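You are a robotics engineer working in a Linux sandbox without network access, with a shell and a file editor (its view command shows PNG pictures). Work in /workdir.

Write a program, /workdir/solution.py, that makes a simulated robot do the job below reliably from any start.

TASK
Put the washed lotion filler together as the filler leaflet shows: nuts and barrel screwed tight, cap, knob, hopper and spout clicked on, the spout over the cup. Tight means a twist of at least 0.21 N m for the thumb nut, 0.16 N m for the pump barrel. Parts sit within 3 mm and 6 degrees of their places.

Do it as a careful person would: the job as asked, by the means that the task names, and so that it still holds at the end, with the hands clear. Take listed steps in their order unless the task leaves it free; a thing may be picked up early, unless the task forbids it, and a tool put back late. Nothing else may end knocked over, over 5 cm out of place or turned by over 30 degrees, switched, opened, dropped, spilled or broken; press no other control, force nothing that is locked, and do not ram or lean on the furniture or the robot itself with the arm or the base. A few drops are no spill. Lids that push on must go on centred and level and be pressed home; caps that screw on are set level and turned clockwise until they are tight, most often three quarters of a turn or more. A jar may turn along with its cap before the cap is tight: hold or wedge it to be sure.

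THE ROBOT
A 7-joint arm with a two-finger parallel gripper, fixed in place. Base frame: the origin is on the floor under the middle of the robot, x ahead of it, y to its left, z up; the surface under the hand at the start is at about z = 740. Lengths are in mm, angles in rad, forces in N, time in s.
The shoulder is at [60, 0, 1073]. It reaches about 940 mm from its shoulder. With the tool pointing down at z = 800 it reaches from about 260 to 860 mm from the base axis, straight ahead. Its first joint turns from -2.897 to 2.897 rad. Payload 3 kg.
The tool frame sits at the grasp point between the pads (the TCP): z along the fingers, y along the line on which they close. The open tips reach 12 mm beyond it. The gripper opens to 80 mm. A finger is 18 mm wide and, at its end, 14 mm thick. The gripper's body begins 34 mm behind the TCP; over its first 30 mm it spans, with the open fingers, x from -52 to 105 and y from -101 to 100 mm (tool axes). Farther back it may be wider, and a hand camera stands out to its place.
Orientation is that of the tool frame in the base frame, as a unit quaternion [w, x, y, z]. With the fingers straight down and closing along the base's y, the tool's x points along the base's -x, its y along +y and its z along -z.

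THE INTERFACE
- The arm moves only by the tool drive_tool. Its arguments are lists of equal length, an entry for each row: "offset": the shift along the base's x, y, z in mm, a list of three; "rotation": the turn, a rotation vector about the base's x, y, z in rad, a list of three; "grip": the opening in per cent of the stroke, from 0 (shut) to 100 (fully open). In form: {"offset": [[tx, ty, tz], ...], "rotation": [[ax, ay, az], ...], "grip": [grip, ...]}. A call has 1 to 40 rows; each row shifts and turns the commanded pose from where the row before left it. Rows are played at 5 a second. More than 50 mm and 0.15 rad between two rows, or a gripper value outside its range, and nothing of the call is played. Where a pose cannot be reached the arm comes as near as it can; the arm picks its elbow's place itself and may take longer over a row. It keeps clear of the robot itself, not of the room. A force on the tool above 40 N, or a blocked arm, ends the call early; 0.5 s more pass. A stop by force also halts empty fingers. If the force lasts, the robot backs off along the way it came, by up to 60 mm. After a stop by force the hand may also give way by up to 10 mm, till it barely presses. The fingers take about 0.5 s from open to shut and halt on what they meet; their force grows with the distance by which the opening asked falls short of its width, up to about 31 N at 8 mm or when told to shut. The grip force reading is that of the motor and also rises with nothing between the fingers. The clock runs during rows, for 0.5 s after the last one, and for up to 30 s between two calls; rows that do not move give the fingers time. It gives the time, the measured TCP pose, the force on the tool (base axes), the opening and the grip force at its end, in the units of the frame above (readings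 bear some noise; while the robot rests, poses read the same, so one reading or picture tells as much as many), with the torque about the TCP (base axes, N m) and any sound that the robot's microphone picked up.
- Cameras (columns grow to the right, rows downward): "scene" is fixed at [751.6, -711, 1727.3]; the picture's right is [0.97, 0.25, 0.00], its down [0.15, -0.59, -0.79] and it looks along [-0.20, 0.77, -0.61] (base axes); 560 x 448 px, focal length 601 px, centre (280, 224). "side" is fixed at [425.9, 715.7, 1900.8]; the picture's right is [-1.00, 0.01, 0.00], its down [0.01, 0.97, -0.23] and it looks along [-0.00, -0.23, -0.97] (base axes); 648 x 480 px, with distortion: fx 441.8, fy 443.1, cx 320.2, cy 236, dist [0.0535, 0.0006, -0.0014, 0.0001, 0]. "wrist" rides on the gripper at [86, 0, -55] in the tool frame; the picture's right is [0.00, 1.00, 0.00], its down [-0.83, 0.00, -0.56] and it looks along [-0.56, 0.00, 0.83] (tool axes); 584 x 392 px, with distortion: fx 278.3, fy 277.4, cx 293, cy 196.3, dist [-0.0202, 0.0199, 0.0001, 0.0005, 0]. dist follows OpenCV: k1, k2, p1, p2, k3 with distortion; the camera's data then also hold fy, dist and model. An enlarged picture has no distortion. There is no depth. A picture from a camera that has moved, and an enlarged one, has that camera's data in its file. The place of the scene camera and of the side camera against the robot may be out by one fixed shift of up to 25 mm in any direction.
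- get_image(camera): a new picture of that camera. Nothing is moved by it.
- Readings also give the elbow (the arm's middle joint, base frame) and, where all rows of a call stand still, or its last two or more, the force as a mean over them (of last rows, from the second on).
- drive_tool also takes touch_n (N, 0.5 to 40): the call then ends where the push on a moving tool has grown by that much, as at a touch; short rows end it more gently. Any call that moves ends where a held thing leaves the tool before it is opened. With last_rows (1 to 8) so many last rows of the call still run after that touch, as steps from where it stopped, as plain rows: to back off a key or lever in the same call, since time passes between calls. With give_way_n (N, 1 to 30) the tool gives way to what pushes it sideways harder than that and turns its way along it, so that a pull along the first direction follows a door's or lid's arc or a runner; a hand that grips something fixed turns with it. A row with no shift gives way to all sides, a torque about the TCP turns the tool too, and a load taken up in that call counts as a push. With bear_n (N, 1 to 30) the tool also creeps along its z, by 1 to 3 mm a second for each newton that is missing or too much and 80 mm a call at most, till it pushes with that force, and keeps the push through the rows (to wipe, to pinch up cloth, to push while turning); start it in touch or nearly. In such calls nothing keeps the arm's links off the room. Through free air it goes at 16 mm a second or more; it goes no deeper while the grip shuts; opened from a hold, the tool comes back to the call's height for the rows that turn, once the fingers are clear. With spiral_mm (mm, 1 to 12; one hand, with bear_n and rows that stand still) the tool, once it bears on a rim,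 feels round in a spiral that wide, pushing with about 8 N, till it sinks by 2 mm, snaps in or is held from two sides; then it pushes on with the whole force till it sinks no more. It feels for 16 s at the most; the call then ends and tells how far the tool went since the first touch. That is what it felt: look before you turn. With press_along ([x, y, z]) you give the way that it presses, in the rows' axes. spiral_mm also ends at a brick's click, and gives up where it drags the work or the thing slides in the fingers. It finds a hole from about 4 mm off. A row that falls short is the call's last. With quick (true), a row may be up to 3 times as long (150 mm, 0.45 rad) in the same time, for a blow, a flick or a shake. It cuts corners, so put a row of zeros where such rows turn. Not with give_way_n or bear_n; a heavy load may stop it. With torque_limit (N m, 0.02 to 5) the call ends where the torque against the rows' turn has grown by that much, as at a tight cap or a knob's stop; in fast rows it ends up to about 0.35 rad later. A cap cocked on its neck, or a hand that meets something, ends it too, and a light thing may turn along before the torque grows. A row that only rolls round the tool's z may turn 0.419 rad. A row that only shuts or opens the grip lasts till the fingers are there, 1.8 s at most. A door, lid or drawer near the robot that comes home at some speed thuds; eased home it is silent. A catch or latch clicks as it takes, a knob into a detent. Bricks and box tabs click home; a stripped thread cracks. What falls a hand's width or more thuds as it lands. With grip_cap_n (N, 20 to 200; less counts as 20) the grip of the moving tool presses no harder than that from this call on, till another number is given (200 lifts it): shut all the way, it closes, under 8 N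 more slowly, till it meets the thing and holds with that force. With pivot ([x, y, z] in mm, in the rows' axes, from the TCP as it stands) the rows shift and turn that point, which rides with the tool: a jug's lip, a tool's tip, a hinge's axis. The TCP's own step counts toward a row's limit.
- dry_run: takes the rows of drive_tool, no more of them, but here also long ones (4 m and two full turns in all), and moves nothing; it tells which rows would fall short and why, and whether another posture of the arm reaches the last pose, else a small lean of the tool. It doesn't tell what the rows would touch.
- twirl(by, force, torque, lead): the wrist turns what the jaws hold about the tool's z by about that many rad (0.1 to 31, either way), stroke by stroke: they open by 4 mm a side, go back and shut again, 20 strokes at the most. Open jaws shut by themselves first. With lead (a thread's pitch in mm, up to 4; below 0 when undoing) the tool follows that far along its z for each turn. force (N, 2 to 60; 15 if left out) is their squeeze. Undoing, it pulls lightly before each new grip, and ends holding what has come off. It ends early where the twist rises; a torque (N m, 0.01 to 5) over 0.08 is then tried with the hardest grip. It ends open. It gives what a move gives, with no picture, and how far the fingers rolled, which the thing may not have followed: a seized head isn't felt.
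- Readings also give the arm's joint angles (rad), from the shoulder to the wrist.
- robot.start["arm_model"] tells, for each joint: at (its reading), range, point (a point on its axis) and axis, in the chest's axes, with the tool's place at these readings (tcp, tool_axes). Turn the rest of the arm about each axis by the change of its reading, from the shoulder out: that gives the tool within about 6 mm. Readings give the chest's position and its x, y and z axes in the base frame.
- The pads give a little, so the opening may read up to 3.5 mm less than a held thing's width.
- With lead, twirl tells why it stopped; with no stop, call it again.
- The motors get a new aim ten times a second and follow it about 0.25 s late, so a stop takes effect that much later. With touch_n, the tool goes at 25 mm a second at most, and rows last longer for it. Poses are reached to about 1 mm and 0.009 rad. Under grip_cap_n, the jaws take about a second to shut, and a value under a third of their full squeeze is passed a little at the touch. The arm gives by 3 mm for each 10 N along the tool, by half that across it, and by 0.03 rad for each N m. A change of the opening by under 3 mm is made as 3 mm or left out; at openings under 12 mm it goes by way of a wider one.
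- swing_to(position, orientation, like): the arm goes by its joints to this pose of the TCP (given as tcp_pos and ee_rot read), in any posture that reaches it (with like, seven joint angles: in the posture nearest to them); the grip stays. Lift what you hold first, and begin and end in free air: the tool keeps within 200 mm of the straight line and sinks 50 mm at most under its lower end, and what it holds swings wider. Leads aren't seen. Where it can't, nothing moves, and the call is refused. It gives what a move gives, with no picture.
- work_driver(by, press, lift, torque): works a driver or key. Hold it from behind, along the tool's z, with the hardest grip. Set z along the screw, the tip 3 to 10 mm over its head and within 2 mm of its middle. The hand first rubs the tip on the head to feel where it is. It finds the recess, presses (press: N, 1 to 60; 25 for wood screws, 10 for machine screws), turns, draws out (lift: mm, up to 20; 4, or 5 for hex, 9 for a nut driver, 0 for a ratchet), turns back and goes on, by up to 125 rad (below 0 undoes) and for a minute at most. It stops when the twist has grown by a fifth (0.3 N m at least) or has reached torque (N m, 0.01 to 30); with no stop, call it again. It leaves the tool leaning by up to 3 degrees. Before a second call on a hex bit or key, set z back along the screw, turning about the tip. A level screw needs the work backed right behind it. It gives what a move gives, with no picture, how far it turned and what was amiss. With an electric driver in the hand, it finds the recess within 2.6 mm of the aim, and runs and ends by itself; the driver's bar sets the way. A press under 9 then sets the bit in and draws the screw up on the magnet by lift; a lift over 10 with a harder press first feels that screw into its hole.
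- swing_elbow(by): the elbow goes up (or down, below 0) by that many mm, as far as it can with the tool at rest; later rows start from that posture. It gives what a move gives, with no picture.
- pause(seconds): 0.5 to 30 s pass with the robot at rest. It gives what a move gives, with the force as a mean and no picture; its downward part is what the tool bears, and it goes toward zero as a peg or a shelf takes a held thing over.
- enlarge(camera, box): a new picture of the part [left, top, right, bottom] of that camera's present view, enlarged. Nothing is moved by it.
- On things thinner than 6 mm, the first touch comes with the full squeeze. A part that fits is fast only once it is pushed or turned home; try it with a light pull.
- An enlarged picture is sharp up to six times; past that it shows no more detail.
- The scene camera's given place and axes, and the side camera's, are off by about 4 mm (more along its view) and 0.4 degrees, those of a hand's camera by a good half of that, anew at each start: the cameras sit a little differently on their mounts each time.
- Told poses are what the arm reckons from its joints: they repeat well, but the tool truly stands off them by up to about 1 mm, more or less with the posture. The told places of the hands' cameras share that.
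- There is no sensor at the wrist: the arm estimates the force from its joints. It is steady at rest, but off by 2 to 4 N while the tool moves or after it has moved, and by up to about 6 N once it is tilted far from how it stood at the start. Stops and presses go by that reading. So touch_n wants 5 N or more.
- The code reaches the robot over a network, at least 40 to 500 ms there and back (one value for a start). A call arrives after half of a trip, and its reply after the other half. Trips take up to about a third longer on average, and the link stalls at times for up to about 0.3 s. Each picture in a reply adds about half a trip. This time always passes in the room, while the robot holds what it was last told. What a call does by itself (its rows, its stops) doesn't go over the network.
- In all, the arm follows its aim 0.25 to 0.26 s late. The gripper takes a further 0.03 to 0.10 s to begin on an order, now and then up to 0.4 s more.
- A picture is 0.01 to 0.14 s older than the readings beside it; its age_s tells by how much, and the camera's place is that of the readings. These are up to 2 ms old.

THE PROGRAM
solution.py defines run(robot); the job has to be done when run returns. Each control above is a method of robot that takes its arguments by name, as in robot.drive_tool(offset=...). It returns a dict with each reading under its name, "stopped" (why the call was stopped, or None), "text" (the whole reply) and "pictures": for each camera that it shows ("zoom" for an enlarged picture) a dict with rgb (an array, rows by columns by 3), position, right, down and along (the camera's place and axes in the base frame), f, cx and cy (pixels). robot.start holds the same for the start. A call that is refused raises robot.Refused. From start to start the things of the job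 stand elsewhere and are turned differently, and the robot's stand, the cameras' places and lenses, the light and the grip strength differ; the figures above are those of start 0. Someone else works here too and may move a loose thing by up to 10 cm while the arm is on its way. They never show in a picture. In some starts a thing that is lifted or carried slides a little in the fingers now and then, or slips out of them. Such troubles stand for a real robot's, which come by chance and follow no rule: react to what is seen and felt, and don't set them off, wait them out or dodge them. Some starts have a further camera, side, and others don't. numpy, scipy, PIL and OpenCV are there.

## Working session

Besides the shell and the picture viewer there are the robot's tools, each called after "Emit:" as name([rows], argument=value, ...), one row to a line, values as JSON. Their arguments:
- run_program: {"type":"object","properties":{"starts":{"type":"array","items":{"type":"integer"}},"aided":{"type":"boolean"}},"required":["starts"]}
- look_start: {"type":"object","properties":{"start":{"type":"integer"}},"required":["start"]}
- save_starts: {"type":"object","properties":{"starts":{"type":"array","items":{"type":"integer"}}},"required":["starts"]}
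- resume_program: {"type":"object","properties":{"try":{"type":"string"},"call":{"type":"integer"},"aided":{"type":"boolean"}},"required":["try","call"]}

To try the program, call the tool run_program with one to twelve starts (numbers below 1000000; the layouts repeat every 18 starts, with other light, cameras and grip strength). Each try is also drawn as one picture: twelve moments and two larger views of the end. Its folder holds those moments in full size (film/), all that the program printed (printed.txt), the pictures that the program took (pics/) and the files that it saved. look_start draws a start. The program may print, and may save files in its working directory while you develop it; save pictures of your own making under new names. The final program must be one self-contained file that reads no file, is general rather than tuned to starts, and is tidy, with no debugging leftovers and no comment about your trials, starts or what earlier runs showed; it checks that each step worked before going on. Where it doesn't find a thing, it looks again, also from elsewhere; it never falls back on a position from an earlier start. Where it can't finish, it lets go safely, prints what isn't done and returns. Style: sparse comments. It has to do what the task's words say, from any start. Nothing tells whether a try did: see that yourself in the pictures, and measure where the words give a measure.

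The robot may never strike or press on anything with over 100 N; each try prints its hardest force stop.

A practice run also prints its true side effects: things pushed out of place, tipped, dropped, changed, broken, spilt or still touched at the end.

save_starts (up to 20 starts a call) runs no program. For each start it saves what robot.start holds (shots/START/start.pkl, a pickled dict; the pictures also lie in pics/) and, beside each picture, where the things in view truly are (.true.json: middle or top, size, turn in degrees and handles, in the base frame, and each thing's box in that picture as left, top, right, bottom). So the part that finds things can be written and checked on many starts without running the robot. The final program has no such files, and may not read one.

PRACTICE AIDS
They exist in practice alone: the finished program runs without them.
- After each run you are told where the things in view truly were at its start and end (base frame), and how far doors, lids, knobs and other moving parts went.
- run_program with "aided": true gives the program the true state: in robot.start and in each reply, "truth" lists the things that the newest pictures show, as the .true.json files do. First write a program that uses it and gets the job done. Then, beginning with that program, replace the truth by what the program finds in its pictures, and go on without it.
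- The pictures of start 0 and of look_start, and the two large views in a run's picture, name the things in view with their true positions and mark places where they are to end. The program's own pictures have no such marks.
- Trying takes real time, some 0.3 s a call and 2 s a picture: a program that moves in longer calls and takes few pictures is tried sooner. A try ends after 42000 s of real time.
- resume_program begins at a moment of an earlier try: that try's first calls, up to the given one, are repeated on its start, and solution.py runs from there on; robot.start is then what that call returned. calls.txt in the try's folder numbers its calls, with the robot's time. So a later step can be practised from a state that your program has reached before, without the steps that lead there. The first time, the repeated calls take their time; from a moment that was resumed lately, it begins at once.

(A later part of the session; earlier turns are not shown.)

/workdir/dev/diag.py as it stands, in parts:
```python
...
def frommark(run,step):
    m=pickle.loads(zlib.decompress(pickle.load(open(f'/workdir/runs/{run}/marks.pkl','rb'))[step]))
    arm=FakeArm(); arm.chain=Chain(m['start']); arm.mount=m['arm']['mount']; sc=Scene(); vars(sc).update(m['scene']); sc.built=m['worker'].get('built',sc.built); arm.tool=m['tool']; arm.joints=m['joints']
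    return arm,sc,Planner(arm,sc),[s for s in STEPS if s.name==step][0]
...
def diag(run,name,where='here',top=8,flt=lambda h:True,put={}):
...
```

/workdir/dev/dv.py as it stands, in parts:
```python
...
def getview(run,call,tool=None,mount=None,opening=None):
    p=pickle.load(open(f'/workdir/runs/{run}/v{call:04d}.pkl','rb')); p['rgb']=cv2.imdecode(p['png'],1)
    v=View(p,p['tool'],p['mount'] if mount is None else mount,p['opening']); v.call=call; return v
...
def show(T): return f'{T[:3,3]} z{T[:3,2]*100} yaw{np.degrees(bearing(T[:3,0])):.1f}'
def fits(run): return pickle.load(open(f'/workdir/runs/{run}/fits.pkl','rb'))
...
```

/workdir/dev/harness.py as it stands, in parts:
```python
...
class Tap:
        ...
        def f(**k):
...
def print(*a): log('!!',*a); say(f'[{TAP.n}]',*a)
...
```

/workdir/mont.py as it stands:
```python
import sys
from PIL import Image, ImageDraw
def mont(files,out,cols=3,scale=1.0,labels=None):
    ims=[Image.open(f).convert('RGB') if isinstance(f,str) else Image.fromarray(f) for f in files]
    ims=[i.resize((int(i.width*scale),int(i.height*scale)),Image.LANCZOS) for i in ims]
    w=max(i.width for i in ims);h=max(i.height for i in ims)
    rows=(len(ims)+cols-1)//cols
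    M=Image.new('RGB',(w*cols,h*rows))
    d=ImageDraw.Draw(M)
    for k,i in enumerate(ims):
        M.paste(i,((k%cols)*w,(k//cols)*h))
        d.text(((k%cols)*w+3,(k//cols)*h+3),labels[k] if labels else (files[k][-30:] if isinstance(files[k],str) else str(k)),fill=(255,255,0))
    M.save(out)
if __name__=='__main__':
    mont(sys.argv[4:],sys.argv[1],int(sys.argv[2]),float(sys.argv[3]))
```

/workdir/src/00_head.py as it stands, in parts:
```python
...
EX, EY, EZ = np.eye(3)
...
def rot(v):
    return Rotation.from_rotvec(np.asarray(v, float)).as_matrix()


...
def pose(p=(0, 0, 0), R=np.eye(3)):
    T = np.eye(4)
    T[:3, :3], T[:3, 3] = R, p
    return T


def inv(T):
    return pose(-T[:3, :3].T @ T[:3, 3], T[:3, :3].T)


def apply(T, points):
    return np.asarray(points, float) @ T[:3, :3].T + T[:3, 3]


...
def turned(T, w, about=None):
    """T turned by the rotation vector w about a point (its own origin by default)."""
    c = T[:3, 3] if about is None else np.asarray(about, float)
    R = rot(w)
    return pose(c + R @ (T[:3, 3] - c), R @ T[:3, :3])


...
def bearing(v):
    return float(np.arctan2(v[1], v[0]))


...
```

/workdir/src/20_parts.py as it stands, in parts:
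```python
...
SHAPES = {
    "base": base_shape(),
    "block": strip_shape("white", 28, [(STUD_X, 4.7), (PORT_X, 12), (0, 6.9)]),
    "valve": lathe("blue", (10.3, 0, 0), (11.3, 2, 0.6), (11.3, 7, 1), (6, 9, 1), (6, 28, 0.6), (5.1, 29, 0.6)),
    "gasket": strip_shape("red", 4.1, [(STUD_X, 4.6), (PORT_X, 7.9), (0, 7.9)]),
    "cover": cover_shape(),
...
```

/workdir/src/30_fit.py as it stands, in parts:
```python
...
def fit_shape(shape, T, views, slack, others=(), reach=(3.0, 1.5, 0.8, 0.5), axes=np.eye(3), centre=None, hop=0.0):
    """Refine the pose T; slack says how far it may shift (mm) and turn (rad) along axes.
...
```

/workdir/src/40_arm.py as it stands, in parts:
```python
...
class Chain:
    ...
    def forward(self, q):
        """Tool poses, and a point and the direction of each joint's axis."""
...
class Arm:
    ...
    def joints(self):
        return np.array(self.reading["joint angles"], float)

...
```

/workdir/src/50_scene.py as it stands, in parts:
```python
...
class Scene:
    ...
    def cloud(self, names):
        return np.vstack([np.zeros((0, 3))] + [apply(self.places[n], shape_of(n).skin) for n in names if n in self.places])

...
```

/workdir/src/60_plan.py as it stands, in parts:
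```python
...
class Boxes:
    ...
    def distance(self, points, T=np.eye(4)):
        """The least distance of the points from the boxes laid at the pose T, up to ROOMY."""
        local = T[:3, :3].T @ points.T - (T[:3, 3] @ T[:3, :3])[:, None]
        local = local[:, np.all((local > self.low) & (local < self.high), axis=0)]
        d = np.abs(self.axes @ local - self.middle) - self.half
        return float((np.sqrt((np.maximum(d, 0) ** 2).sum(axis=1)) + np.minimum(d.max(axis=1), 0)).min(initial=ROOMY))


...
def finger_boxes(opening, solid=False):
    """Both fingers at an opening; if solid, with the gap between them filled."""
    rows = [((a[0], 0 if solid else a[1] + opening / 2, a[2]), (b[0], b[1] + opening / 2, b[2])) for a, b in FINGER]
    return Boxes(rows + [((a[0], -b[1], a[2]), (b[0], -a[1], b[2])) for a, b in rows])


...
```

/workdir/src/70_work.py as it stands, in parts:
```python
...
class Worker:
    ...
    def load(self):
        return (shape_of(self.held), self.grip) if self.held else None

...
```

```bash
cd /workdir && export OMP_NUM_THREADS=1 && ls runs/043_start128/v0*.pkl | sed 's/.*v0//;s/.pkl//' | awk '$1>270 && $1<415' | tr '\n' ' '; cat > /tmp/a.py <<'E'
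exec(open('/workdir/dev/dv.py').read())
run='043_start128'
import re
cs=[int(re.findall(r'v(\d+)',f)[0]) for f in sorted(glob.glob(f'/workdir/runs/{run}/v0*.pkl'))]
want=[275,291,300,344,363,410]
cs=[min(cs,key=lambda c:abs(c-w)) for w in want]
mont([getview(run,c).rgb for c in cs],'/tmp/f.png',3,0.9,[str(c) for c in cs])
E
python3 /tmp/a.py; awk -F'[][ ]+' '$2>=344 && $2<=415' runs/043_start128/log.txt | grep -v "travel\|trim\|> drive" | cut -c1-200 | head -40;  awk -F'[][ ]+' '$2>=33 && $2<=66' runs/043_start135/log.txt | grep -v "trim" | cut -c1-220
```

```text
275 279 281 287 289 291 293 300 344 349 351 357 361 363 365 374 378 380 382 392 396 398 400 409 [344 722s]   confirm nut 1 [ 0.59 -0.58  1.08] [ 0.1  -0.01  0.  ] score 0.85 seen 0.78
[344 722s]    truth nut [296.0, 492.0, 802.0] [794.0, 811.0] yaw 123.0 tilt 0 
[344 722s]    truth nut [207.0, 492.0, 751.0] [737.0, 765.0] yaw 57.0 tilt 19 
[344 722s] == mark nut 2 cpu 63
[346 729s] plan nut 2 merit 0.58 seat (array([ 0.  ,  0.  , 17.99]), 0.6, [12.0, 12.0], [0.58])
[349 737s]   sight nut 2 [203.89 492.99 742.17] z[ 24.77 -22.95  94.13] yaw-148.1 moved [-0.77  1.66 -0.37] score 0.95 seen 1.00
[351 740s]   sight nut 2 [204.46 492.98 742.73] z[ 21.95 -22.76  94.87] yaw-148.5 moved [ 0.57 -0.01  0.56] score 0.93 seen 1.00
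[355 746s]   gripped nut 2 29.2 25.9 off [ 0.17 -0.52 -1.16] [ 0.31 -0.78  0.91]
[357 748s]   in hand nut 2 [-0.13 -0.04  0.22] [0.03 0.17 0.02] score 0.89 seen 0.86
[363 758s]   base 0.35 -> 0.51 [ 0.11  0.95 -0.21] 0.11
[363 758s]   target base [-25. 107.  20.] [  25. -107.   20.] moved [ 0.58  1.12 -0.02] yaw -46.76 score 0.72 seen 0.09
[365 762s]   in hand nut 2 [ 0.06  0.03 -0.03] [ 0.04 -0.41  0.03] score 0.75 seen 0.86
[368 766s]   sink gap 3.40 off [0.07 0.11] [-1.2  2.5 -1.4]
[369 768s]   sink gap 3.30 off [0.07 0.01] [-1.7  2.7 -1.4]
[371 773s]   sink gap 3.21 off [-0.77 -0.7 ] [ 1.1  0.8 -1.8]
[374 776s]   in hand nut 2 [-0.1  -0.02 -0.03] [ 0.02 -0.3   0.02] score 0.78 seen 0.86
[380 784s]   base 0.37 -> 0.49 [ 0.62 -0.13 -0.09] -0.05
[380 784s]   target base [-25. 107.  20.] [  25. -107.   20.] moved [ 0.07 -0.4   0.14] yaw -46.76 score 0.69 seen 0.09
[382 788s]   in hand nut 2 [-0.05  0.04  0.01] [ 0.04 -0.37  0.03] score 0.78 seen 0.86
[386 794s]   sink gap 2.94 off [-0.32  0.45] [1.7 2.4 0.7]
[387 795s]   sink gap 2.94 off [-0.32  0.44] [2.1 1.1 1.8]
[389 803s]   sink gap 2.95 off [-0.6  -0.88] [ 0.9 -0.1  1.4]
[392 806s]   in hand nut 2 [-0.84 -0.04 -0.55] [-0.01 -0.96 -0.  ] score 0.75 seen 0.86
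[398 814s]   base 0.42 -> 0.50 [ 0.49 -0.3  -0.16] 0.07
[398 814s]   target base [-25. 107.  20.] [  25. -107.   20.] moved [-0.07 -0.07  0.16] yaw -46.76 score 0.73 seen 0.09
[400 819s]   in hand nut 2 [ 0.17  0.02 -0.13] [0.04 0.23 0.03] score 0.78 seen 0.86
[404 824s]   sink gap 3.02 off [0.34 0.09] [ 0.6 -2.2  2.6]
[405 826s]   sink gap 3.02 off [0.44 0.09] [ 1.1 -1.7  2.3]
[409 831s]   confirm nut 2 [-0.72  0.41  1.74] [-0.05 -0.08 -0.  ] score 0.91 seen 1.00
[409 831s]    truth nut [296.0, 492.0, 802.0] [794.0, 811.0] yaw 123.0 tilt 0 
[409 831s]    truth nut [434.0, 347.0, 812.0] [802.0, 821.0] yaw -65.0 tilt 3 
[409 831s]   sector 23 stroke 1.8
[414 849s]   twirl rolled 1.8 dq7 1.70 [-0.02 -0.13  0.78] 2
[33 84s] plan block merit 0.00 seat None
[35 94s] travel [343.28 759.68 836.94] tops [1074.  905.] miss [1.28 0.39] astray 13
[36 94s]   sight block [241.36 850.88 743.42] z[  0.   0. 100.] yaw138.4 moved [-2.33  2.6  -1.57] score 0.96 seen 0.97
[38 97s]   sight block [242.48 849.7  743.95] z[ -0.34   0.29 100.  ] yaw138.4 moved [ 1.12 -1.18  0.52] score 0.94 seen 1.00
[43 107s]   gripped block 50.0 26.3 off [ 0.25 -0.15  0.24] [ 2.32 -1.02  0.58]
[46 115s]    > drive_tool {'touch_n': 7} | ft_force: [2.3, 0.2, 0.5] opening: 50.0 stopped in row 7: the force on the tool changed by as much as was asked; the commanded pose now lies on the row's line, as far along as t
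[49 122s] plan block merit 0.03 seat (array([-18.  ,   0.  ,  30.99]), 0.6, [12.0, 12.0], [0.03])
[50 124s] travel [388.13 722.14 841.09] tops [839. 841.] miss [0.71 0.35] astray 9
[51 124s]   sight block [293.74 805.56 743.31] z[ -0.  -0. 100.] yaw138.4 moved [-1.21  1.   -2.68] score 0.95 seen 1.00
[53 128s]   sight block [294.56 804.79 743.84] z[ -0.29   0.24 100.  ] yaw138.4 moved [ 0.82 -0.77  0.53] score 0.96 seen 1.00
[56 134s]   gripped block 50.0 28.0 off [ 0.26 -0.42 -0.17] [ 1.64 -2.24 -0.67]
[59 142s]    > drive_tool {'touch_n': 7} | ft_force: [0.7, -0.8, 1.1] opening: 50.0 stopped in row 5: the force on the tool changed by as much as was asked; the commanded pose now lies on the row's line, as far along as 
[62 148s] plan block merit 0.44 seat (array([ 0.  ,  0.  , 24.75]), 0.46, [12.0, 12.0], [0.44])
[65 160s] travel [372.13 735.57 843.22] tops [905. 905.] miss [0.35 0.47] astray 28
[66 160s]   sight block [348.53 759.18 748.08] z[-2.29  2.48 99.94] yaw138.2 moved [ 0.58  2.03 -2.86] score 1.00 seen 0.82
```

View /tmp/f.png

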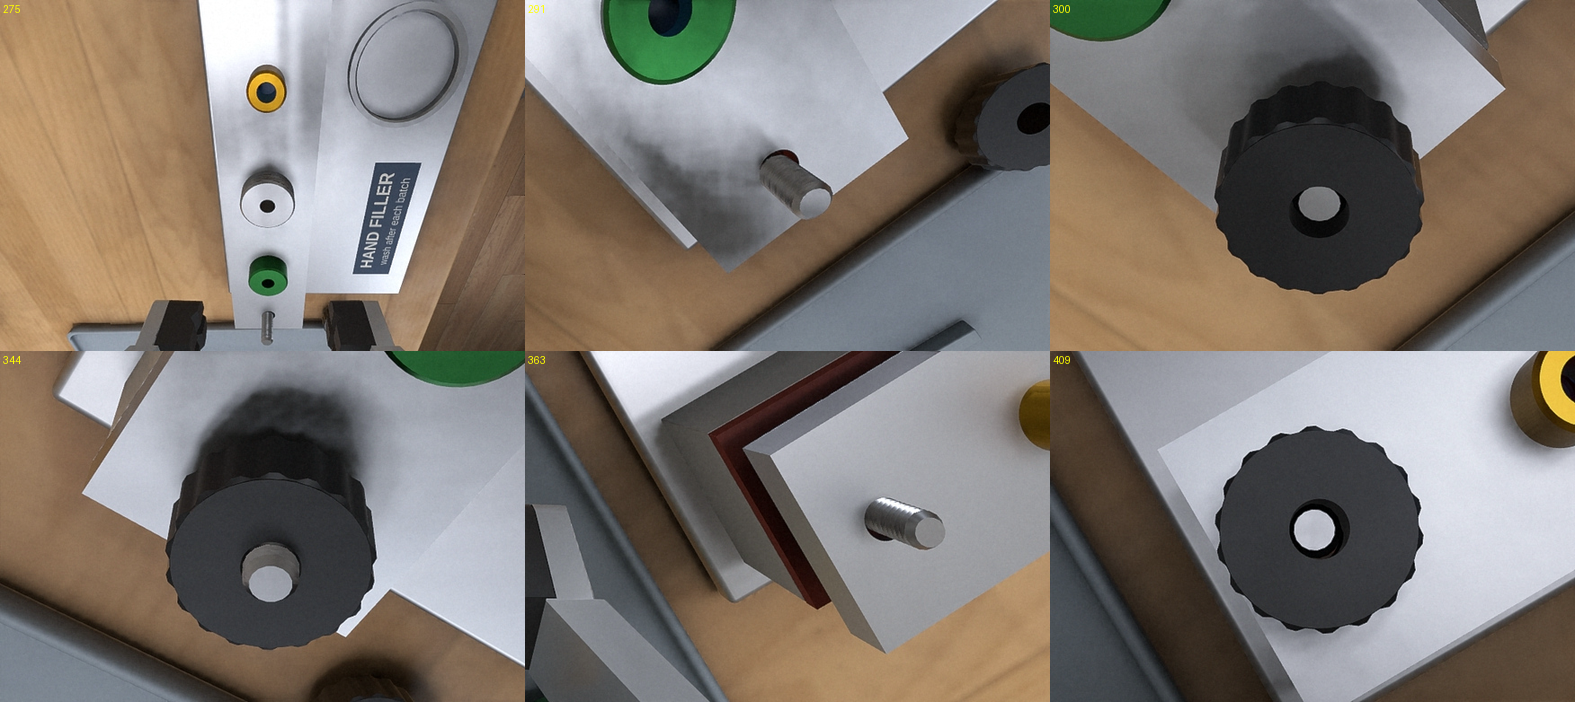

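```bash
cd /workdir && export OMP_NUM_THREADS=1 && cat > /tmp/a.py <<'E'
exec(open('/workdir/dev/dv.py').read())
run='043_start128'
F=fits(run); T0=[f for f in F if f[1]=='cover' and f[0]=='fit'][-1][2]; print(show(T0))
T0=pose([*T0[:2,3],783.1],rot(EZ*bearing(T0[:3,0])))
ims=[];lab=[]
for c in (275,289,291,293,300,344,361,363,365):
    v=getview(run,c); out=[]
    for lift in (0,3,6,9.5):
        T=turned(T0,-T0[:3,1]*lift/215,apply(T0,[-115,0,0]))
        r=fit_shape(SHAPES['cover'],T,[v],(1,1,0.3,0,0,0.003)); out.append(r.score)
    print(c,np.array(out))
    if c in (289,293,361): ims.append(v.rgb); lab.append(str(c))
mont(ims,'/tmp/f.png',3,0.9,lab)
E
python3 /tmp/a.py; ls runs/043_start128/film; awk -F'[][ ]+' '$2>=275 && $2<=306' runs/043_start128/log.txt | grep "travel\|trim" | cut -c1-200; sed -n 1,58p src/20_parts.py
```

```text
[364.38 418.03 783.03] z[-1.56 -0.15 99.99] yaw-46.7
275 [0.83 0.83 0.74 0.58]
289 [0.92 0.87 0.78 0.73]
291 [0.85 0.85 0.84 0.81]
293 [0.74 0.74 0.74 0.73]
300 [0.45 0.44 0.42 0.41]
344 [0.49 0.52 0.53 0.54]
361 [0.4  0.5  0.64 0.93]
363 [0.41 0.45 0.52 0.95]
365 [0.31 0.28 0.33 0.32]
00_0s.png
01_78s.png
02_147s.png
03_242s.png
04_377s.png
05_588s.png
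06_906s.png
07_1121s.png
08_1384s.png
09_1709s.png
10_2228s.png
11_2724s.png
[278 465s] travel [128.71 552.06 835.02] tops [905. 905.] miss [0.86 0.39] astray 24
[282 470s]   trim [0.62 0.73 0.  ] [1.54 1.28 0.  ]
[283 471s]   trim [ 0.12  0.23 -0.  ] [1.54 1.28 0.  ]
[288 479s] travel [246.61 544.28 850.88] tops [801. 851.] miss [0.35 0.27] astray 27
[290 481s] travel [348.39 541.15 850.88] tops [851. 851.] miss [0.25 0.65] astray 22
[292 483s] travel [296.26 492.79 850.5 ] tops [851. 851.] miss [0.43 0.43] astray 21
[294 484s]   trim [0.22 0.3  0.  ] [-2.28 -1.42  0.  ]
[301 496s] travel [296.29 492.25 860.26] tops [889. 860.] miss [0.89 0.43] astray 47
[302 497s]   trim [ 0.26 -0.56  0.  ] [4.   0.15 0.  ]
[303 499s]   trim [ 0.46 -0.66  0.  ] [4.   0.15 0.  ]
[304 500s]   trim [-0.14 -0.46  0.  ] [-3.78 -6.14  0.  ]
# ---------------------------------------------------------------- the parts (mm; origin under the middle, z up)

STUD_X, PORT_X, ROW_Y = 100.0, 55.0, 40.0
RING = np.array([55.0, -35.0])
PLATE = 11.0


def base_shape():
    s = Shape("white").box([-125, -75, 0], [125, 75, 9.4])
    s.outline([(-124.4, -74.4, 9.7), (124.4, -74.4, 9.7), (124.4, 74.4, 9.7), (-124.4, 74.4, 9.7)], 0.4)
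    s.outline([(-100, -60, 11.1), (0, -60, 11.1), (0, -30, 11.1), (-100, -30, 11.1)])
    for x in (-STUD_X, STUD_X):
        s.lathe([(4, 10, 0), (4, 73.5, 0.3), (2.75, 75, 0.6)], (x, ROW_Y))
    for r, z, weight in ((26.4, 15.3, 0.7), (27.2, 16.6, 0.7), (30.5, 16.6, 0.7)):
        s.ring(np.array([*RING, z]), r, weight=weight)
    s.skin = np.vstack([s.skin, s.edges[-48:, :3]])
    return s


def strip_shape(tint, height, holes):
    s = Shape(tint).box([-115, -25, 0], [115, 25, height], weight=1.0)
    for x, r in holes:
        for side in {x, -x}:
            s.ring(np.array([side, 0, height]), r)
    return s


def cover_shape():
    s = strip_shape("white", 10.4, [(STUD_X, 4.6)])
    for tint, x, r, top in (("green", -PORT_X, 12, 22.5), ("grey", 0, 14.1, 22.5), ("gold", PORT_X, 8, 26.5)):
        s.paint(tint).lathe([(r, 10.4, 0.5), (r, top - 1.2, 0.3), (r - 1, top, 0.3), (3.7, top, 1)], (x, 0))
    return s


def barrel_shape():
    s = Shape().lathe([(18.7, 0, 1), (18.7, 16, 0)])
    s.bore = 16.3
    s.paint("cream").lathe([(19, 16, 1), (19, 94.3, 0.7), (15.7, 95, 0.3), (14.4, 93.8, 0.5)])
    for z in range(28, 79, 10):
        s.ring(EZ * z, 19.05, weight=0.4)
    return s.ring(np.zeros(3), 15.2, weight=0.5)


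def spout_shape():
    s = Shape("brass").lathe([(12, 0, 1), (12, 30.1, 1), (4.8, 34.6, 0.3)], limbs=1.5)
    s.balance, s.turns = np.array([0, -14, 25.0]), (0.0, -0.05, 0.05, -0.11, 0.11)
    s.ring(np.zeros(3), 8.6, weight=0.4).paint("grey")
    quarter = np.linspace(0, np.pi / 2, 4)
    path = [(0, 0, 34.6)] + [(0, 12.5 * (np.cos(t) - 1), 49.6 + 12.5 * np.sin(t)) for t in quarter]
    path += [(0, -62.5 - 12.5 * np.sin(t), 49.6 + 12.5 * np.cos(t)) for t in quarter] + [(0, -75, 36)]
    for a, b in zip(path, path[1:]):
        s.cone(a, b, 4.5, 4.5, -1.5)
    return s.ring(np.array([0, -75, 36.0]), 4.5)


def tray_shape():
    s = Shape().box([-142, -157, -2], [142, 157, 3])
    s.skin = s.skin[:0]
```

View /tmp/f.png

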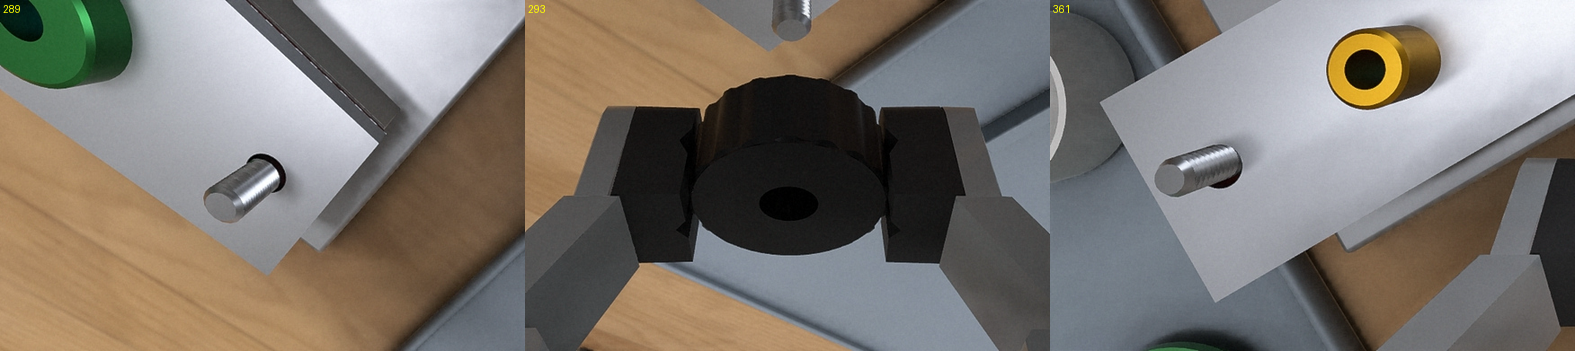

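```bash
cd /workdir && python3 - <<'E'
import cv2,json
ims=[cv2.imread(f'runs/043_start128/film/{n}.png') for n in ('05_588s','06_906s')]
print(ims[0].shape)
import numpy as np
cv2.imwrite('/tmp/f.png',np.hstack(ims))
E
awk -F'[][ ]+' '$2>=300 && $2<=344' runs/043_start128/log.txt | grep "> " | cut -c1-260 | sed -n '1,40p' | sed 's/np.float64//;s/{.*}//' | cut -c1-170
```

```text
(400, 640, 3)
[342 720s]    > twirl  | ft_force: [1.2, 1.4, 1.1] mean force: [1.29, 1.33, 1.01] opening: 45.9 fingers rolled: 0.925 strokes: 2 stopped: the twist at the wrist rose to t
```

View /tmp/f.png

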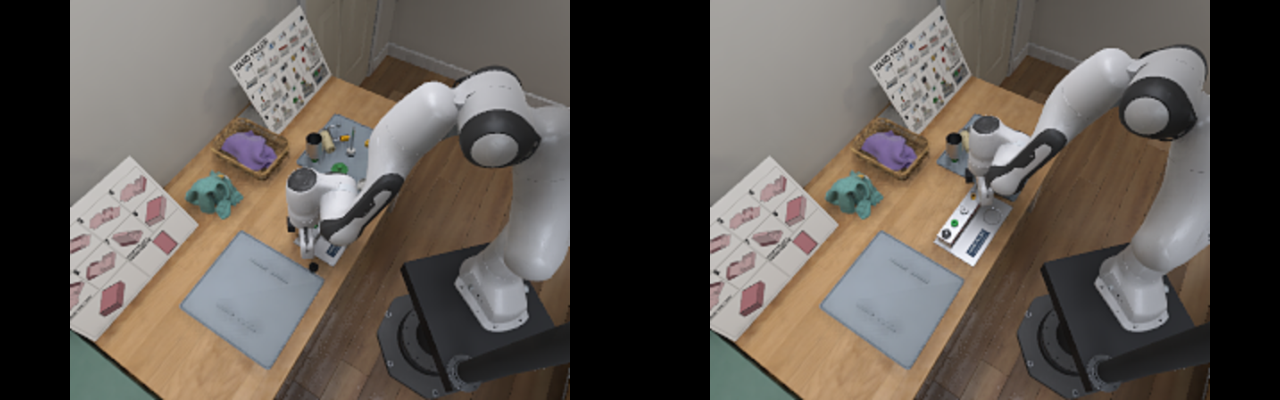

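```bash
cd /workdir && cat > solution.py <<'E'
def run(robot):
    for cam in ("scene", "wrist"):
        r = robot.get_image(camera=cam)
        print(cam, [(t["name"], t["centre"], t["foot_top_z"]) for t in r["truth"] if t["name"] in ("port cover", "gasket", "thumb nut")])
E
sed -n '296,345p' runs/043_start128/calls.txt | tr '\n' ';' | cut -c1-900
```

```text
296 486.9 s drive_tool;297 488.3 s drive_tool;298 489.9 s drive_tool;299 492.2 s drive_tool;300 492.3 s enlarge;301 496.0 s drive_tool;302 497.3 s drive_tool;303 498.7 s drive_tool;304 500.0 s drive_tool;305 501.8 s drive_tool;306 509.3 s twirl;307 513.1 s drive_tool;308 520.6 s twirl;309 524.3 s drive_tool;310 531.8 s twirl;311 535.5 s drive_tool;312 542.8 s twirl;313 546.6 s drive_tool;314 554.3 s twirl;315 558.1 s drive_tool;316 565.9 s twirl;317 569.7 s drive_tool;318 577.2 s twirl;319 581.0 s drive_tool;320 588.5 s twirl;321 592.2 s drive_tool;322 599.4 s twirl;323 603.1 s drive_tool;324 610.6 s twirl;325 614.3 s drive_tool;326 622.1 s twirl;327 625.9 s drive_tool;328 633.6 s twirl;329 637.4 s drive_tool;330 644.8 s twirl;331 648.6 s drive_tool;332 656.0 s twirl;333 659.8 s drive_tool;334 667.3 s twirl;335 671.0 s drive_tool;336 678.3 s twirl;337 682.0 s drive_tool;338 689.5 s twirl
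```

Emit:
resume_program(try="043_start128", call=338, aided=true)

```text
start 128: the program ran to its end; ended at 690 s after 2 calls; force stops 0; side effects: none; picture: runs/044_start128/film.png
truly, at the start (base frame, mm): filler base middle [336.0, 392.0, 777.0], turned -47.0 degrees; valve block middle [257.0, 763.0, 759.0], turned -45.0 degrees; check valve middle [-6.0, 670.0, 759.0], turned -50.0 degrees; check valve middle [90.0, 626.0, 759.0], turned 47.0 degrees; gasket middle [146.0, 653.0, 755.0], turned -45.0 degrees; port cover middle [202.0, 708.0, 766.0], turned -45.0 degrees; piston middle [609.0, 258.0, 812.0], turned -45.0 degrees; dose collar middle [631.0, 185.0, 753.0], turned 137.0 degrees; drip cup middle [452.0, 252.0, 756.0], turned -71.0 degrees; hopper lid middle [540.0, 320.0, 760.0], turned -45.0 degrees; thumb nut middle [129.0, 554.0, 753.0], turned -164.0 degrees; thumb nut middle [207.0, 492.0, 751.0], turned 56.0 degrees; pump barrel middle [672.0, 334.0, 764.0], turned 67.0 degrees; barrel cap middle [543.0, 148.0, 754.0], turned 76.0 degrees; plunger knob middle [620.0, 127.0, 758.0], turned -168.0 degrees; spout middle [708.0, 283.0, 754.0], turned -179.0 degrees
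truly, at the end (base frame, mm): filler base middle [336.0, 392.0, 777.0], turned -47.0 degrees; valve block middle [365.0, 419.0, 765.0], turned -46.0 degrees; check valve middle [327.0, 460.0, 777.0], turned -85.0 degrees; check valve middle [403.0, 379.0, 777.0], turned 59.0 degrees; gasket middle [365.0, 419.0, 781.0], turned -46.0 degrees; port cover middle [366.0, 420.0, 801.0], turned -46.0 degrees; piston middle [609.0, 258.0, 812.0], turned -45.0 degrees; dose collar middle [631.0, 185.0, 753.0], turned 137.0 degrees; drip cup middle [452.0, 252.0, 756.0], turned -71.0 degrees; hopper lid middle [540.0, 320.0, 760.0], turned -45.0 degrees; thumb nut middle [296.0, 493.0, 803.0], turned -106.0 degrees; thumb nut middle [207.0, 492.0, 751.0], turned 57.0 degrees; pump barrel middle [672.0, 334.0, 764.0], turned 67.0 degrees; barrel cap middle [543.0, 148.0, 754.0], turned 76.0 degrees; plunger knob middle [620.0, 127.0, 758.0], turned -168.0 degrees; spout middle [708.0, 283.0, 754.0], turned -179.0 degrees
scene [('gasket', [365.0, 419.0, 781.0], [779.0, 783.0]), ('port cover', [366.0, 420.0, 801.0], [783.0, 820.0]), ('thumb nut', [296.0, 493.0, 803.0], [794.0, 811.0]), ('thumb nut', [207.0, 492.0, 751.0], [737.0, 765.0])]
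wrist [('gasket', [365.0, 419.0, 781.0], [779.0, 783.0]), ('port cover', [366.0, 420.0, 801.0], [783.0, 820.0]), ('thumb nut', [296.0, 493.0, 803.0], [794.0, 811.0]), ('thumb nut', [207.0, 492.0, 751.0], [737.0, 765.0])]
```

Emit:
resume_program(try="043_start128", call=305, aided=true)

```text
start 128: the program ran to its end; ended at 502 s after 2 calls; force stops 0; side effects: none; picture: runs/045_start128/film.png
truly, at the start (base frame, mm): filler base middle [336.0, 392.0, 777.0], turned -47.0 degrees; valve block middle [257.0, 763.0, 759.0], turned -45.0 degrees; check valve middle [-6.0, 670.0, 759.0], turned -50.0 degrees; check valve middle [90.0, 626.0, 759.0], turned 47.0 degrees; gasket middle [146.0, 653.0, 755.0], turned -45.0 degrees; port cover middle [202.0, 708.0, 766.0], turned -45.0 degrees; piston middle [609.0, 258.0, 812.0], turned -45.0 degrees; dose collar middle [631.0, 185.0, 753.0], turned 137.0 degrees; drip cup middle [452.0, 252.0, 756.0], turned -71.0 degrees; hopper lid middle [540.0, 320.0, 760.0], turned -45.0 degrees; thumb nut middle [129.0, 554.0, 753.0], turned -164.0 degrees; thumb nut middle [207.0, 492.0, 751.0], turned 56.0 degrees; pump barrel middle [672.0, 334.0, 764.0], turned 67.0 degrees; barrel cap middle [543.0, 148.0, 754.0], turned 76.0 degrees; plunger knob middle [620.0, 127.0, 758.0], turned -168.0 degrees; spout middle [708.0, 283.0, 754.0], turned -179.0 degrees
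truly, at the end (base frame, mm): filler base middle [336.0, 392.0, 777.0], turned -47.0 degrees; valve block middle [365.0, 419.0, 765.0], turned -47.0 degrees; check valve middle [326.0, 459.0, 777.0], turned -74.0 degrees; check valve middle [403.0, 379.0, 777.0], turned 46.0 degrees; gasket middle [365.0, 419.0, 781.0], turned -47.0 degrees; port cover middle [364.0, 419.0, 796.0], turned -47.0 degrees; piston middle [609.0, 258.0, 812.0], turned -45.0 degrees; dose collar middle [631.0, 185.0, 753.0], turned 137.0 degrees; drip cup middle [452.0, 252.0, 756.0], turned -71.0 degrees; hopper lid middle [540.0, 320.0, 760.0], turned -45.0 degrees; thumb nut middle [296.0, 493.0, 809.0], turned -155.0 degrees; thumb nut middle [207.0, 492.0, 751.0], turned 57.0 degrees; pump barrel middle [672.0, 334.0, 764.0], turned 67.0 degrees; barrel cap middle [543.0, 148.0, 754.0], turned 76.0 degrees; plunger knob middle [620.0, 127.0, 758.0], turned -168.0 degrees; spout middle [708.0, 283.0, 754.0], turned -179.0 degrees
scene [('gasket', [365.0, 419.0, 781.0], [779.0, 783.0]), ('port cover', [364.0, 419.0, 796.0], [783.0, 809.0]), ('thumb nut', [296.0, 493.0, 809.0], [800.0, 817.0]), ('thumb nut', [207.0, 492.0, 751.0], [737.0, 765.0])]
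wrist [('gasket', [365.0, 419.0, 781.0], [779.0, 783.0]), ('port cover', [364.0, 419.0, 796.0], [783.0, 809.0]), ('thumb nut', [296.0, 493.0, 809.0], [800.0, 817.0]), ('thumb nut', [207.0, 492.0, 751.0], [737.0, 765.0])]
```

Emit:
resume_program(try="043_start128", call=322, aided=true)

```text
start 128: the program ran to its end; ended at 600 s after 2 calls; force stops 0; side effects: none; picture: runs/046_start128/film.png
truly, at the start (base frame, mm): filler base middle [336.0, 392.0, 777.0], turned -47.0 degrees; valve block middle [257.0, 763.0, 759.0], turned -45.0 degrees; check valve middle [-6.0, 670.0, 759.0], turned -50.0 degrees; check valve middle [90.0, 626.0, 759.0], turned 47.0 degrees; gasket middle [146.0, 653.0, 755.0], turned -45.0 degrees; port cover middle [202.0, 708.0, 766.0], turned -45.0 degrees; piston middle [609.0, 258.0, 812.0], turned -45.0 degrees; dose collar middle [631.0, 185.0, 753.0], turned 137.0 degrees; drip cup middle [452.0, 252.0, 756.0], turned -71.0 degrees; hopper lid middle [540.0, 320.0, 760.0], turned -45.0 degrees; thumb nut middle [129.0, 554.0, 753.0], turned -164.0 degrees; thumb nut middle [207.0, 492.0, 751.0], turned 56.0 degrees; pump barrel middle [672.0, 334.0, 764.0], turned 67.0 degrees; barrel cap middle [543.0, 148.0, 754.0], turned 76.0 degrees; plunger knob middle [620.0, 127.0, 758.0], turned -168.0 degrees; spout middle [708.0, 283.0, 754.0], turned -179.0 degrees
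truly, at the end (base frame, mm): filler base middle [336.0, 392.0, 777.0], turned -47.0 degrees; valve block middle [365.0, 419.0, 765.0], turned -47.0 degrees; gasket middle [365.0, 419.0, 781.0], turned -47.0 degrees; port cover middle [364.0, 419.0, 796.0], turned -47.0 degrees; piston middle [609.0, 258.0, 812.0], turned -45.0 degrees; dose collar middle [631.0, 185.0, 753.0], turned 137.0 degrees; drip cup middle [452.0, 252.0, 756.0], turned -71.0 degrees; hopper lid middle [540.0, 320.0, 760.0], turned -45.0 degrees; thumb nut middle [296.0, 493.0, 806.0], turned -1.0 degrees; thumb nut middle [207.0, 492.0, 751.0], turned 57.0 degrees; pump barrel middle [672.0, 334.0, 764.0], turned 67.0 degrees; barrel cap middle [543.0, 148.0, 754.0], turned 76.0 degrees; plunger knob middle [620.0, 127.0, 758.0], turned -168.0 degrees; spout middle [708.0, 283.0, 754.0], turned -179.0 degrees; hopper middle [614.0, 394.0, 800.0], turned -45.0 degrees; filler plate tray middle [173.0, 679.0, 746.0], turned -45.0 degrees
scene [('gasket', [365.0, 419.0, 781.0], [779.0, 783.0]), ('port cover', [364.0, 419.0, 796.0], [783.0, 809.0]), ('thumb nut', [296.0, 493.0, 806.0], [797.0, 814.0]), ('thumb nut', [207.0, 492.0, 751.0], [737.0, 765.0])]
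wrist [('gasket', [365.0, 419.0, 781.0], [779.0, 783.0]), ('port cover', [364.0, 419.0, 796.0], [783.0, 809.0]), ('thumb nut', [296.0, 493.0, 806.0], [797.0, 814.0]), ('thumb nut', [207.0, 492.0, 751.0], [737.0, 765.0])]
```

```bash
cd /workdir && export OMP_NUM_THREADS=1 && cat > /tmp/a.py <<'E'
exec(open('/workdir/dev/diag.py').read())
run='043_start128'
J={j[0]:j for j in pickle.load(open(f'/workdir/runs/{run}/joints.pkl','rb'))}
arm,sc,pl,st=frommark(run,'nut 1')
C=sc.places['cover']; print(show(C)); pts=sc.cloud(['cover']); port=pts[pts[:,2]>795]
for c in list(range(305,309))+list(range(326,344)):
    if c not in J: continue
    q=np.array([J[c][2]]); T=arm.chain.forward(q)[0][0]; L=inv(C)@T
    print(c,J[c][1],L[:3,3],'closing dir %.0f'%np.degrees(bearing(L[:3,1])),'room45 %.1f'%finger_boxes(46).distance(port,T),'room54 %.1f'%finger_boxes(54).distance(port,T))
E
python3 /tmp/a.py
```

```text
[364.38 418.03 783.14] z[  0.   0. 100.] yaw-46.8
305 drive_tool [-101.51    2.38   33.34] closing dir -39 room45 6.6 room54 6.6
306 twirl [-101.11    1.42   32.71] closing dir -142 room45 8.5 room54 8.5
307 drive_tool [-102.69    1.97   32.34] closing dir -39 room45 7.7 room54 7.5
308 twirl [-100.45    2.29   32.43] closing dir -142 room45 8.6 room54 8.6
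326 twirl [-100.01    2.22   28.78] closing dir -142 room45 8.3 room54 8.3
327 drive_tool [-102.23    1.19   28.61] closing dir -39 room45 7.9 room54 7.9
328 twirl [-100.59    2.19   28.49] closing dir -142 room45 8.7 room54 8.7
329 drive_tool [-101.66    2.2    28.56] closing dir -39 room45 6.7 room54 6.6
330 twirl [-100.35    1.83   28.05] closing dir -142 room45 8.1 room54 8.1
331 drive_tool [-100.25    2.11   28.02] closing dir -39 room45 5.6 room54 5.6
332 twirl [-100.35    1.37   28.05] closing dir -142 room45 8.1 room54 8.1
333 drive_tool [-101.94    2.75   28.03] closing dir -39 room45 6.5 room54 6.4
334 twirl [-101.5     1.63   27.87] closing dir -142 room45 8.9 room54 8.9
335 drive_tool [-101.85    3.21   28.16] closing dir -39 room45 6.2 room54 6.0
336 twirl [-100.19    1.95   27.77] closing dir -142 room45 8.1 room54 8.1
337 drive_tool [-100.95    1.61   26.31] closing dir -39 room45 6.6 room54 6.6
338 twirl [-100.93    2.29   26.68] closing dir -142 room45 8.9 room54 8.9
339 drive_tool [-100.71    1.93   26.42] closing dir -39 room45 6.1 room54 6.1
340 twirl [-99.9    1.15  25.6 ] closing dir -142 room45 7.6 room54 7.6
341 drive_tool [-102.18    3.17   26.45] closing dir -39 room45 6.6 room54 6.3
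342 twirl [-101.39    1.78   25.94] closing dir -56 room45 16.3 room54 16.3
343 drive_tool [-100.93    0.54   99.97] closing dir -56 room45 25.0 room54 25.0
```

Emit:
resume_program(try="043_start128", call=335, aided=true)

```text
start 128: the program ran to its end; ended at 671 s after 2 calls; force stops 0; side effects: none; picture: runs/047_start128/film.png
truly, at the start (base frame, mm): filler base middle [336.0, 392.0, 777.0], turned -47.0 degrees; valve block middle [257.0, 763.0, 759.0], turned -45.0 degrees; check valve middle [-6.0, 670.0, 759.0], turned -50.0 degrees; check valve middle [90.0, 626.0, 759.0], turned 47.0 degrees; gasket middle [146.0, 653.0, 755.0], turned -45.0 degrees; port cover middle [202.0, 708.0, 766.0], turned -45.0 degrees; piston middle [609.0, 258.0, 812.0], turned -45.0 degrees; dose collar middle [631.0, 185.0, 753.0], turned 137.0 degrees; drip cup middle [452.0, 252.0, 756.0], turned -71.0 degrees; hopper lid middle [540.0, 320.0, 760.0], turned -45.0 degrees; thumb nut middle [129.0, 554.0, 753.0], turned -164.0 degrees; thumb nut middle [207.0, 492.0, 751.0], turned 56.0 degrees; pump barrel middle [672.0, 334.0, 764.0], turned 67.0 degrees; barrel cap middle [543.0, 148.0, 754.0], turned 76.0 degrees; plunger knob middle [620.0, 127.0, 758.0], turned -168.0 degrees; spout middle [708.0, 283.0, 754.0], turned -179.0 degrees
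truly, at the end (base frame, mm): filler base middle [336.0, 392.0, 777.0], turned -47.0 degrees; valve block middle [365.0, 419.0, 765.0], turned -46.0 degrees; gasket middle [365.0, 419.0, 781.0], turned -46.0 degrees; port cover middle [366.0, 420.0, 801.0], turned -46.0 degrees; piston middle [609.0, 258.0, 812.0], turned -45.0 degrees; dose collar middle [631.0, 185.0, 753.0], turned 137.0 degrees; drip cup middle [452.0, 252.0, 756.0], turned -71.0 degrees; hopper lid middle [540.0, 320.0, 760.0], turned -45.0 degrees; thumb nut middle [296.0, 493.0, 804.0], turned 100.0 degrees; thumb nut middle [207.0, 492.0, 751.0], turned 57.0 degrees; pump barrel middle [672.0, 334.0, 764.0], turned 67.0 degrees; barrel cap middle [543.0, 148.0, 754.0], turned 76.0 degrees; plunger knob middle [620.0, 127.0, 758.0], turned -168.0 degrees; spout middle [708.0, 283.0, 754.0], turned -179.0 degrees; hopper middle [614.0, 394.0, 800.0], turned -45.0 degrees; filler plate tray middle [173.0, 679.0, 746.0], turned -45.0 degrees
scene [('gasket', [365.0, 419.0, 781.0], [779.0, 783.0]), ('port cover', [366.0, 420.0, 801.0], [783.0, 820.0]), ('thumb nut', [296.0, 493.0, 804.0], [795.0, 812.0]), ('thumb nut', [207.0, 492.0, 751.0], [737.0, 765.0])]
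wrist [('gasket', [365.0, 419.0, 781.0], [779.0, 783.0]), ('port cover', [366.0, 420.0, 801.0], [783.0, 820.0]), ('thumb nut', [296.0, 493.0, 804.0], [795.0, 812.0]), ('thumb nut', [207.0, 492.0, 751.0], [737.0, 765.0])]
```

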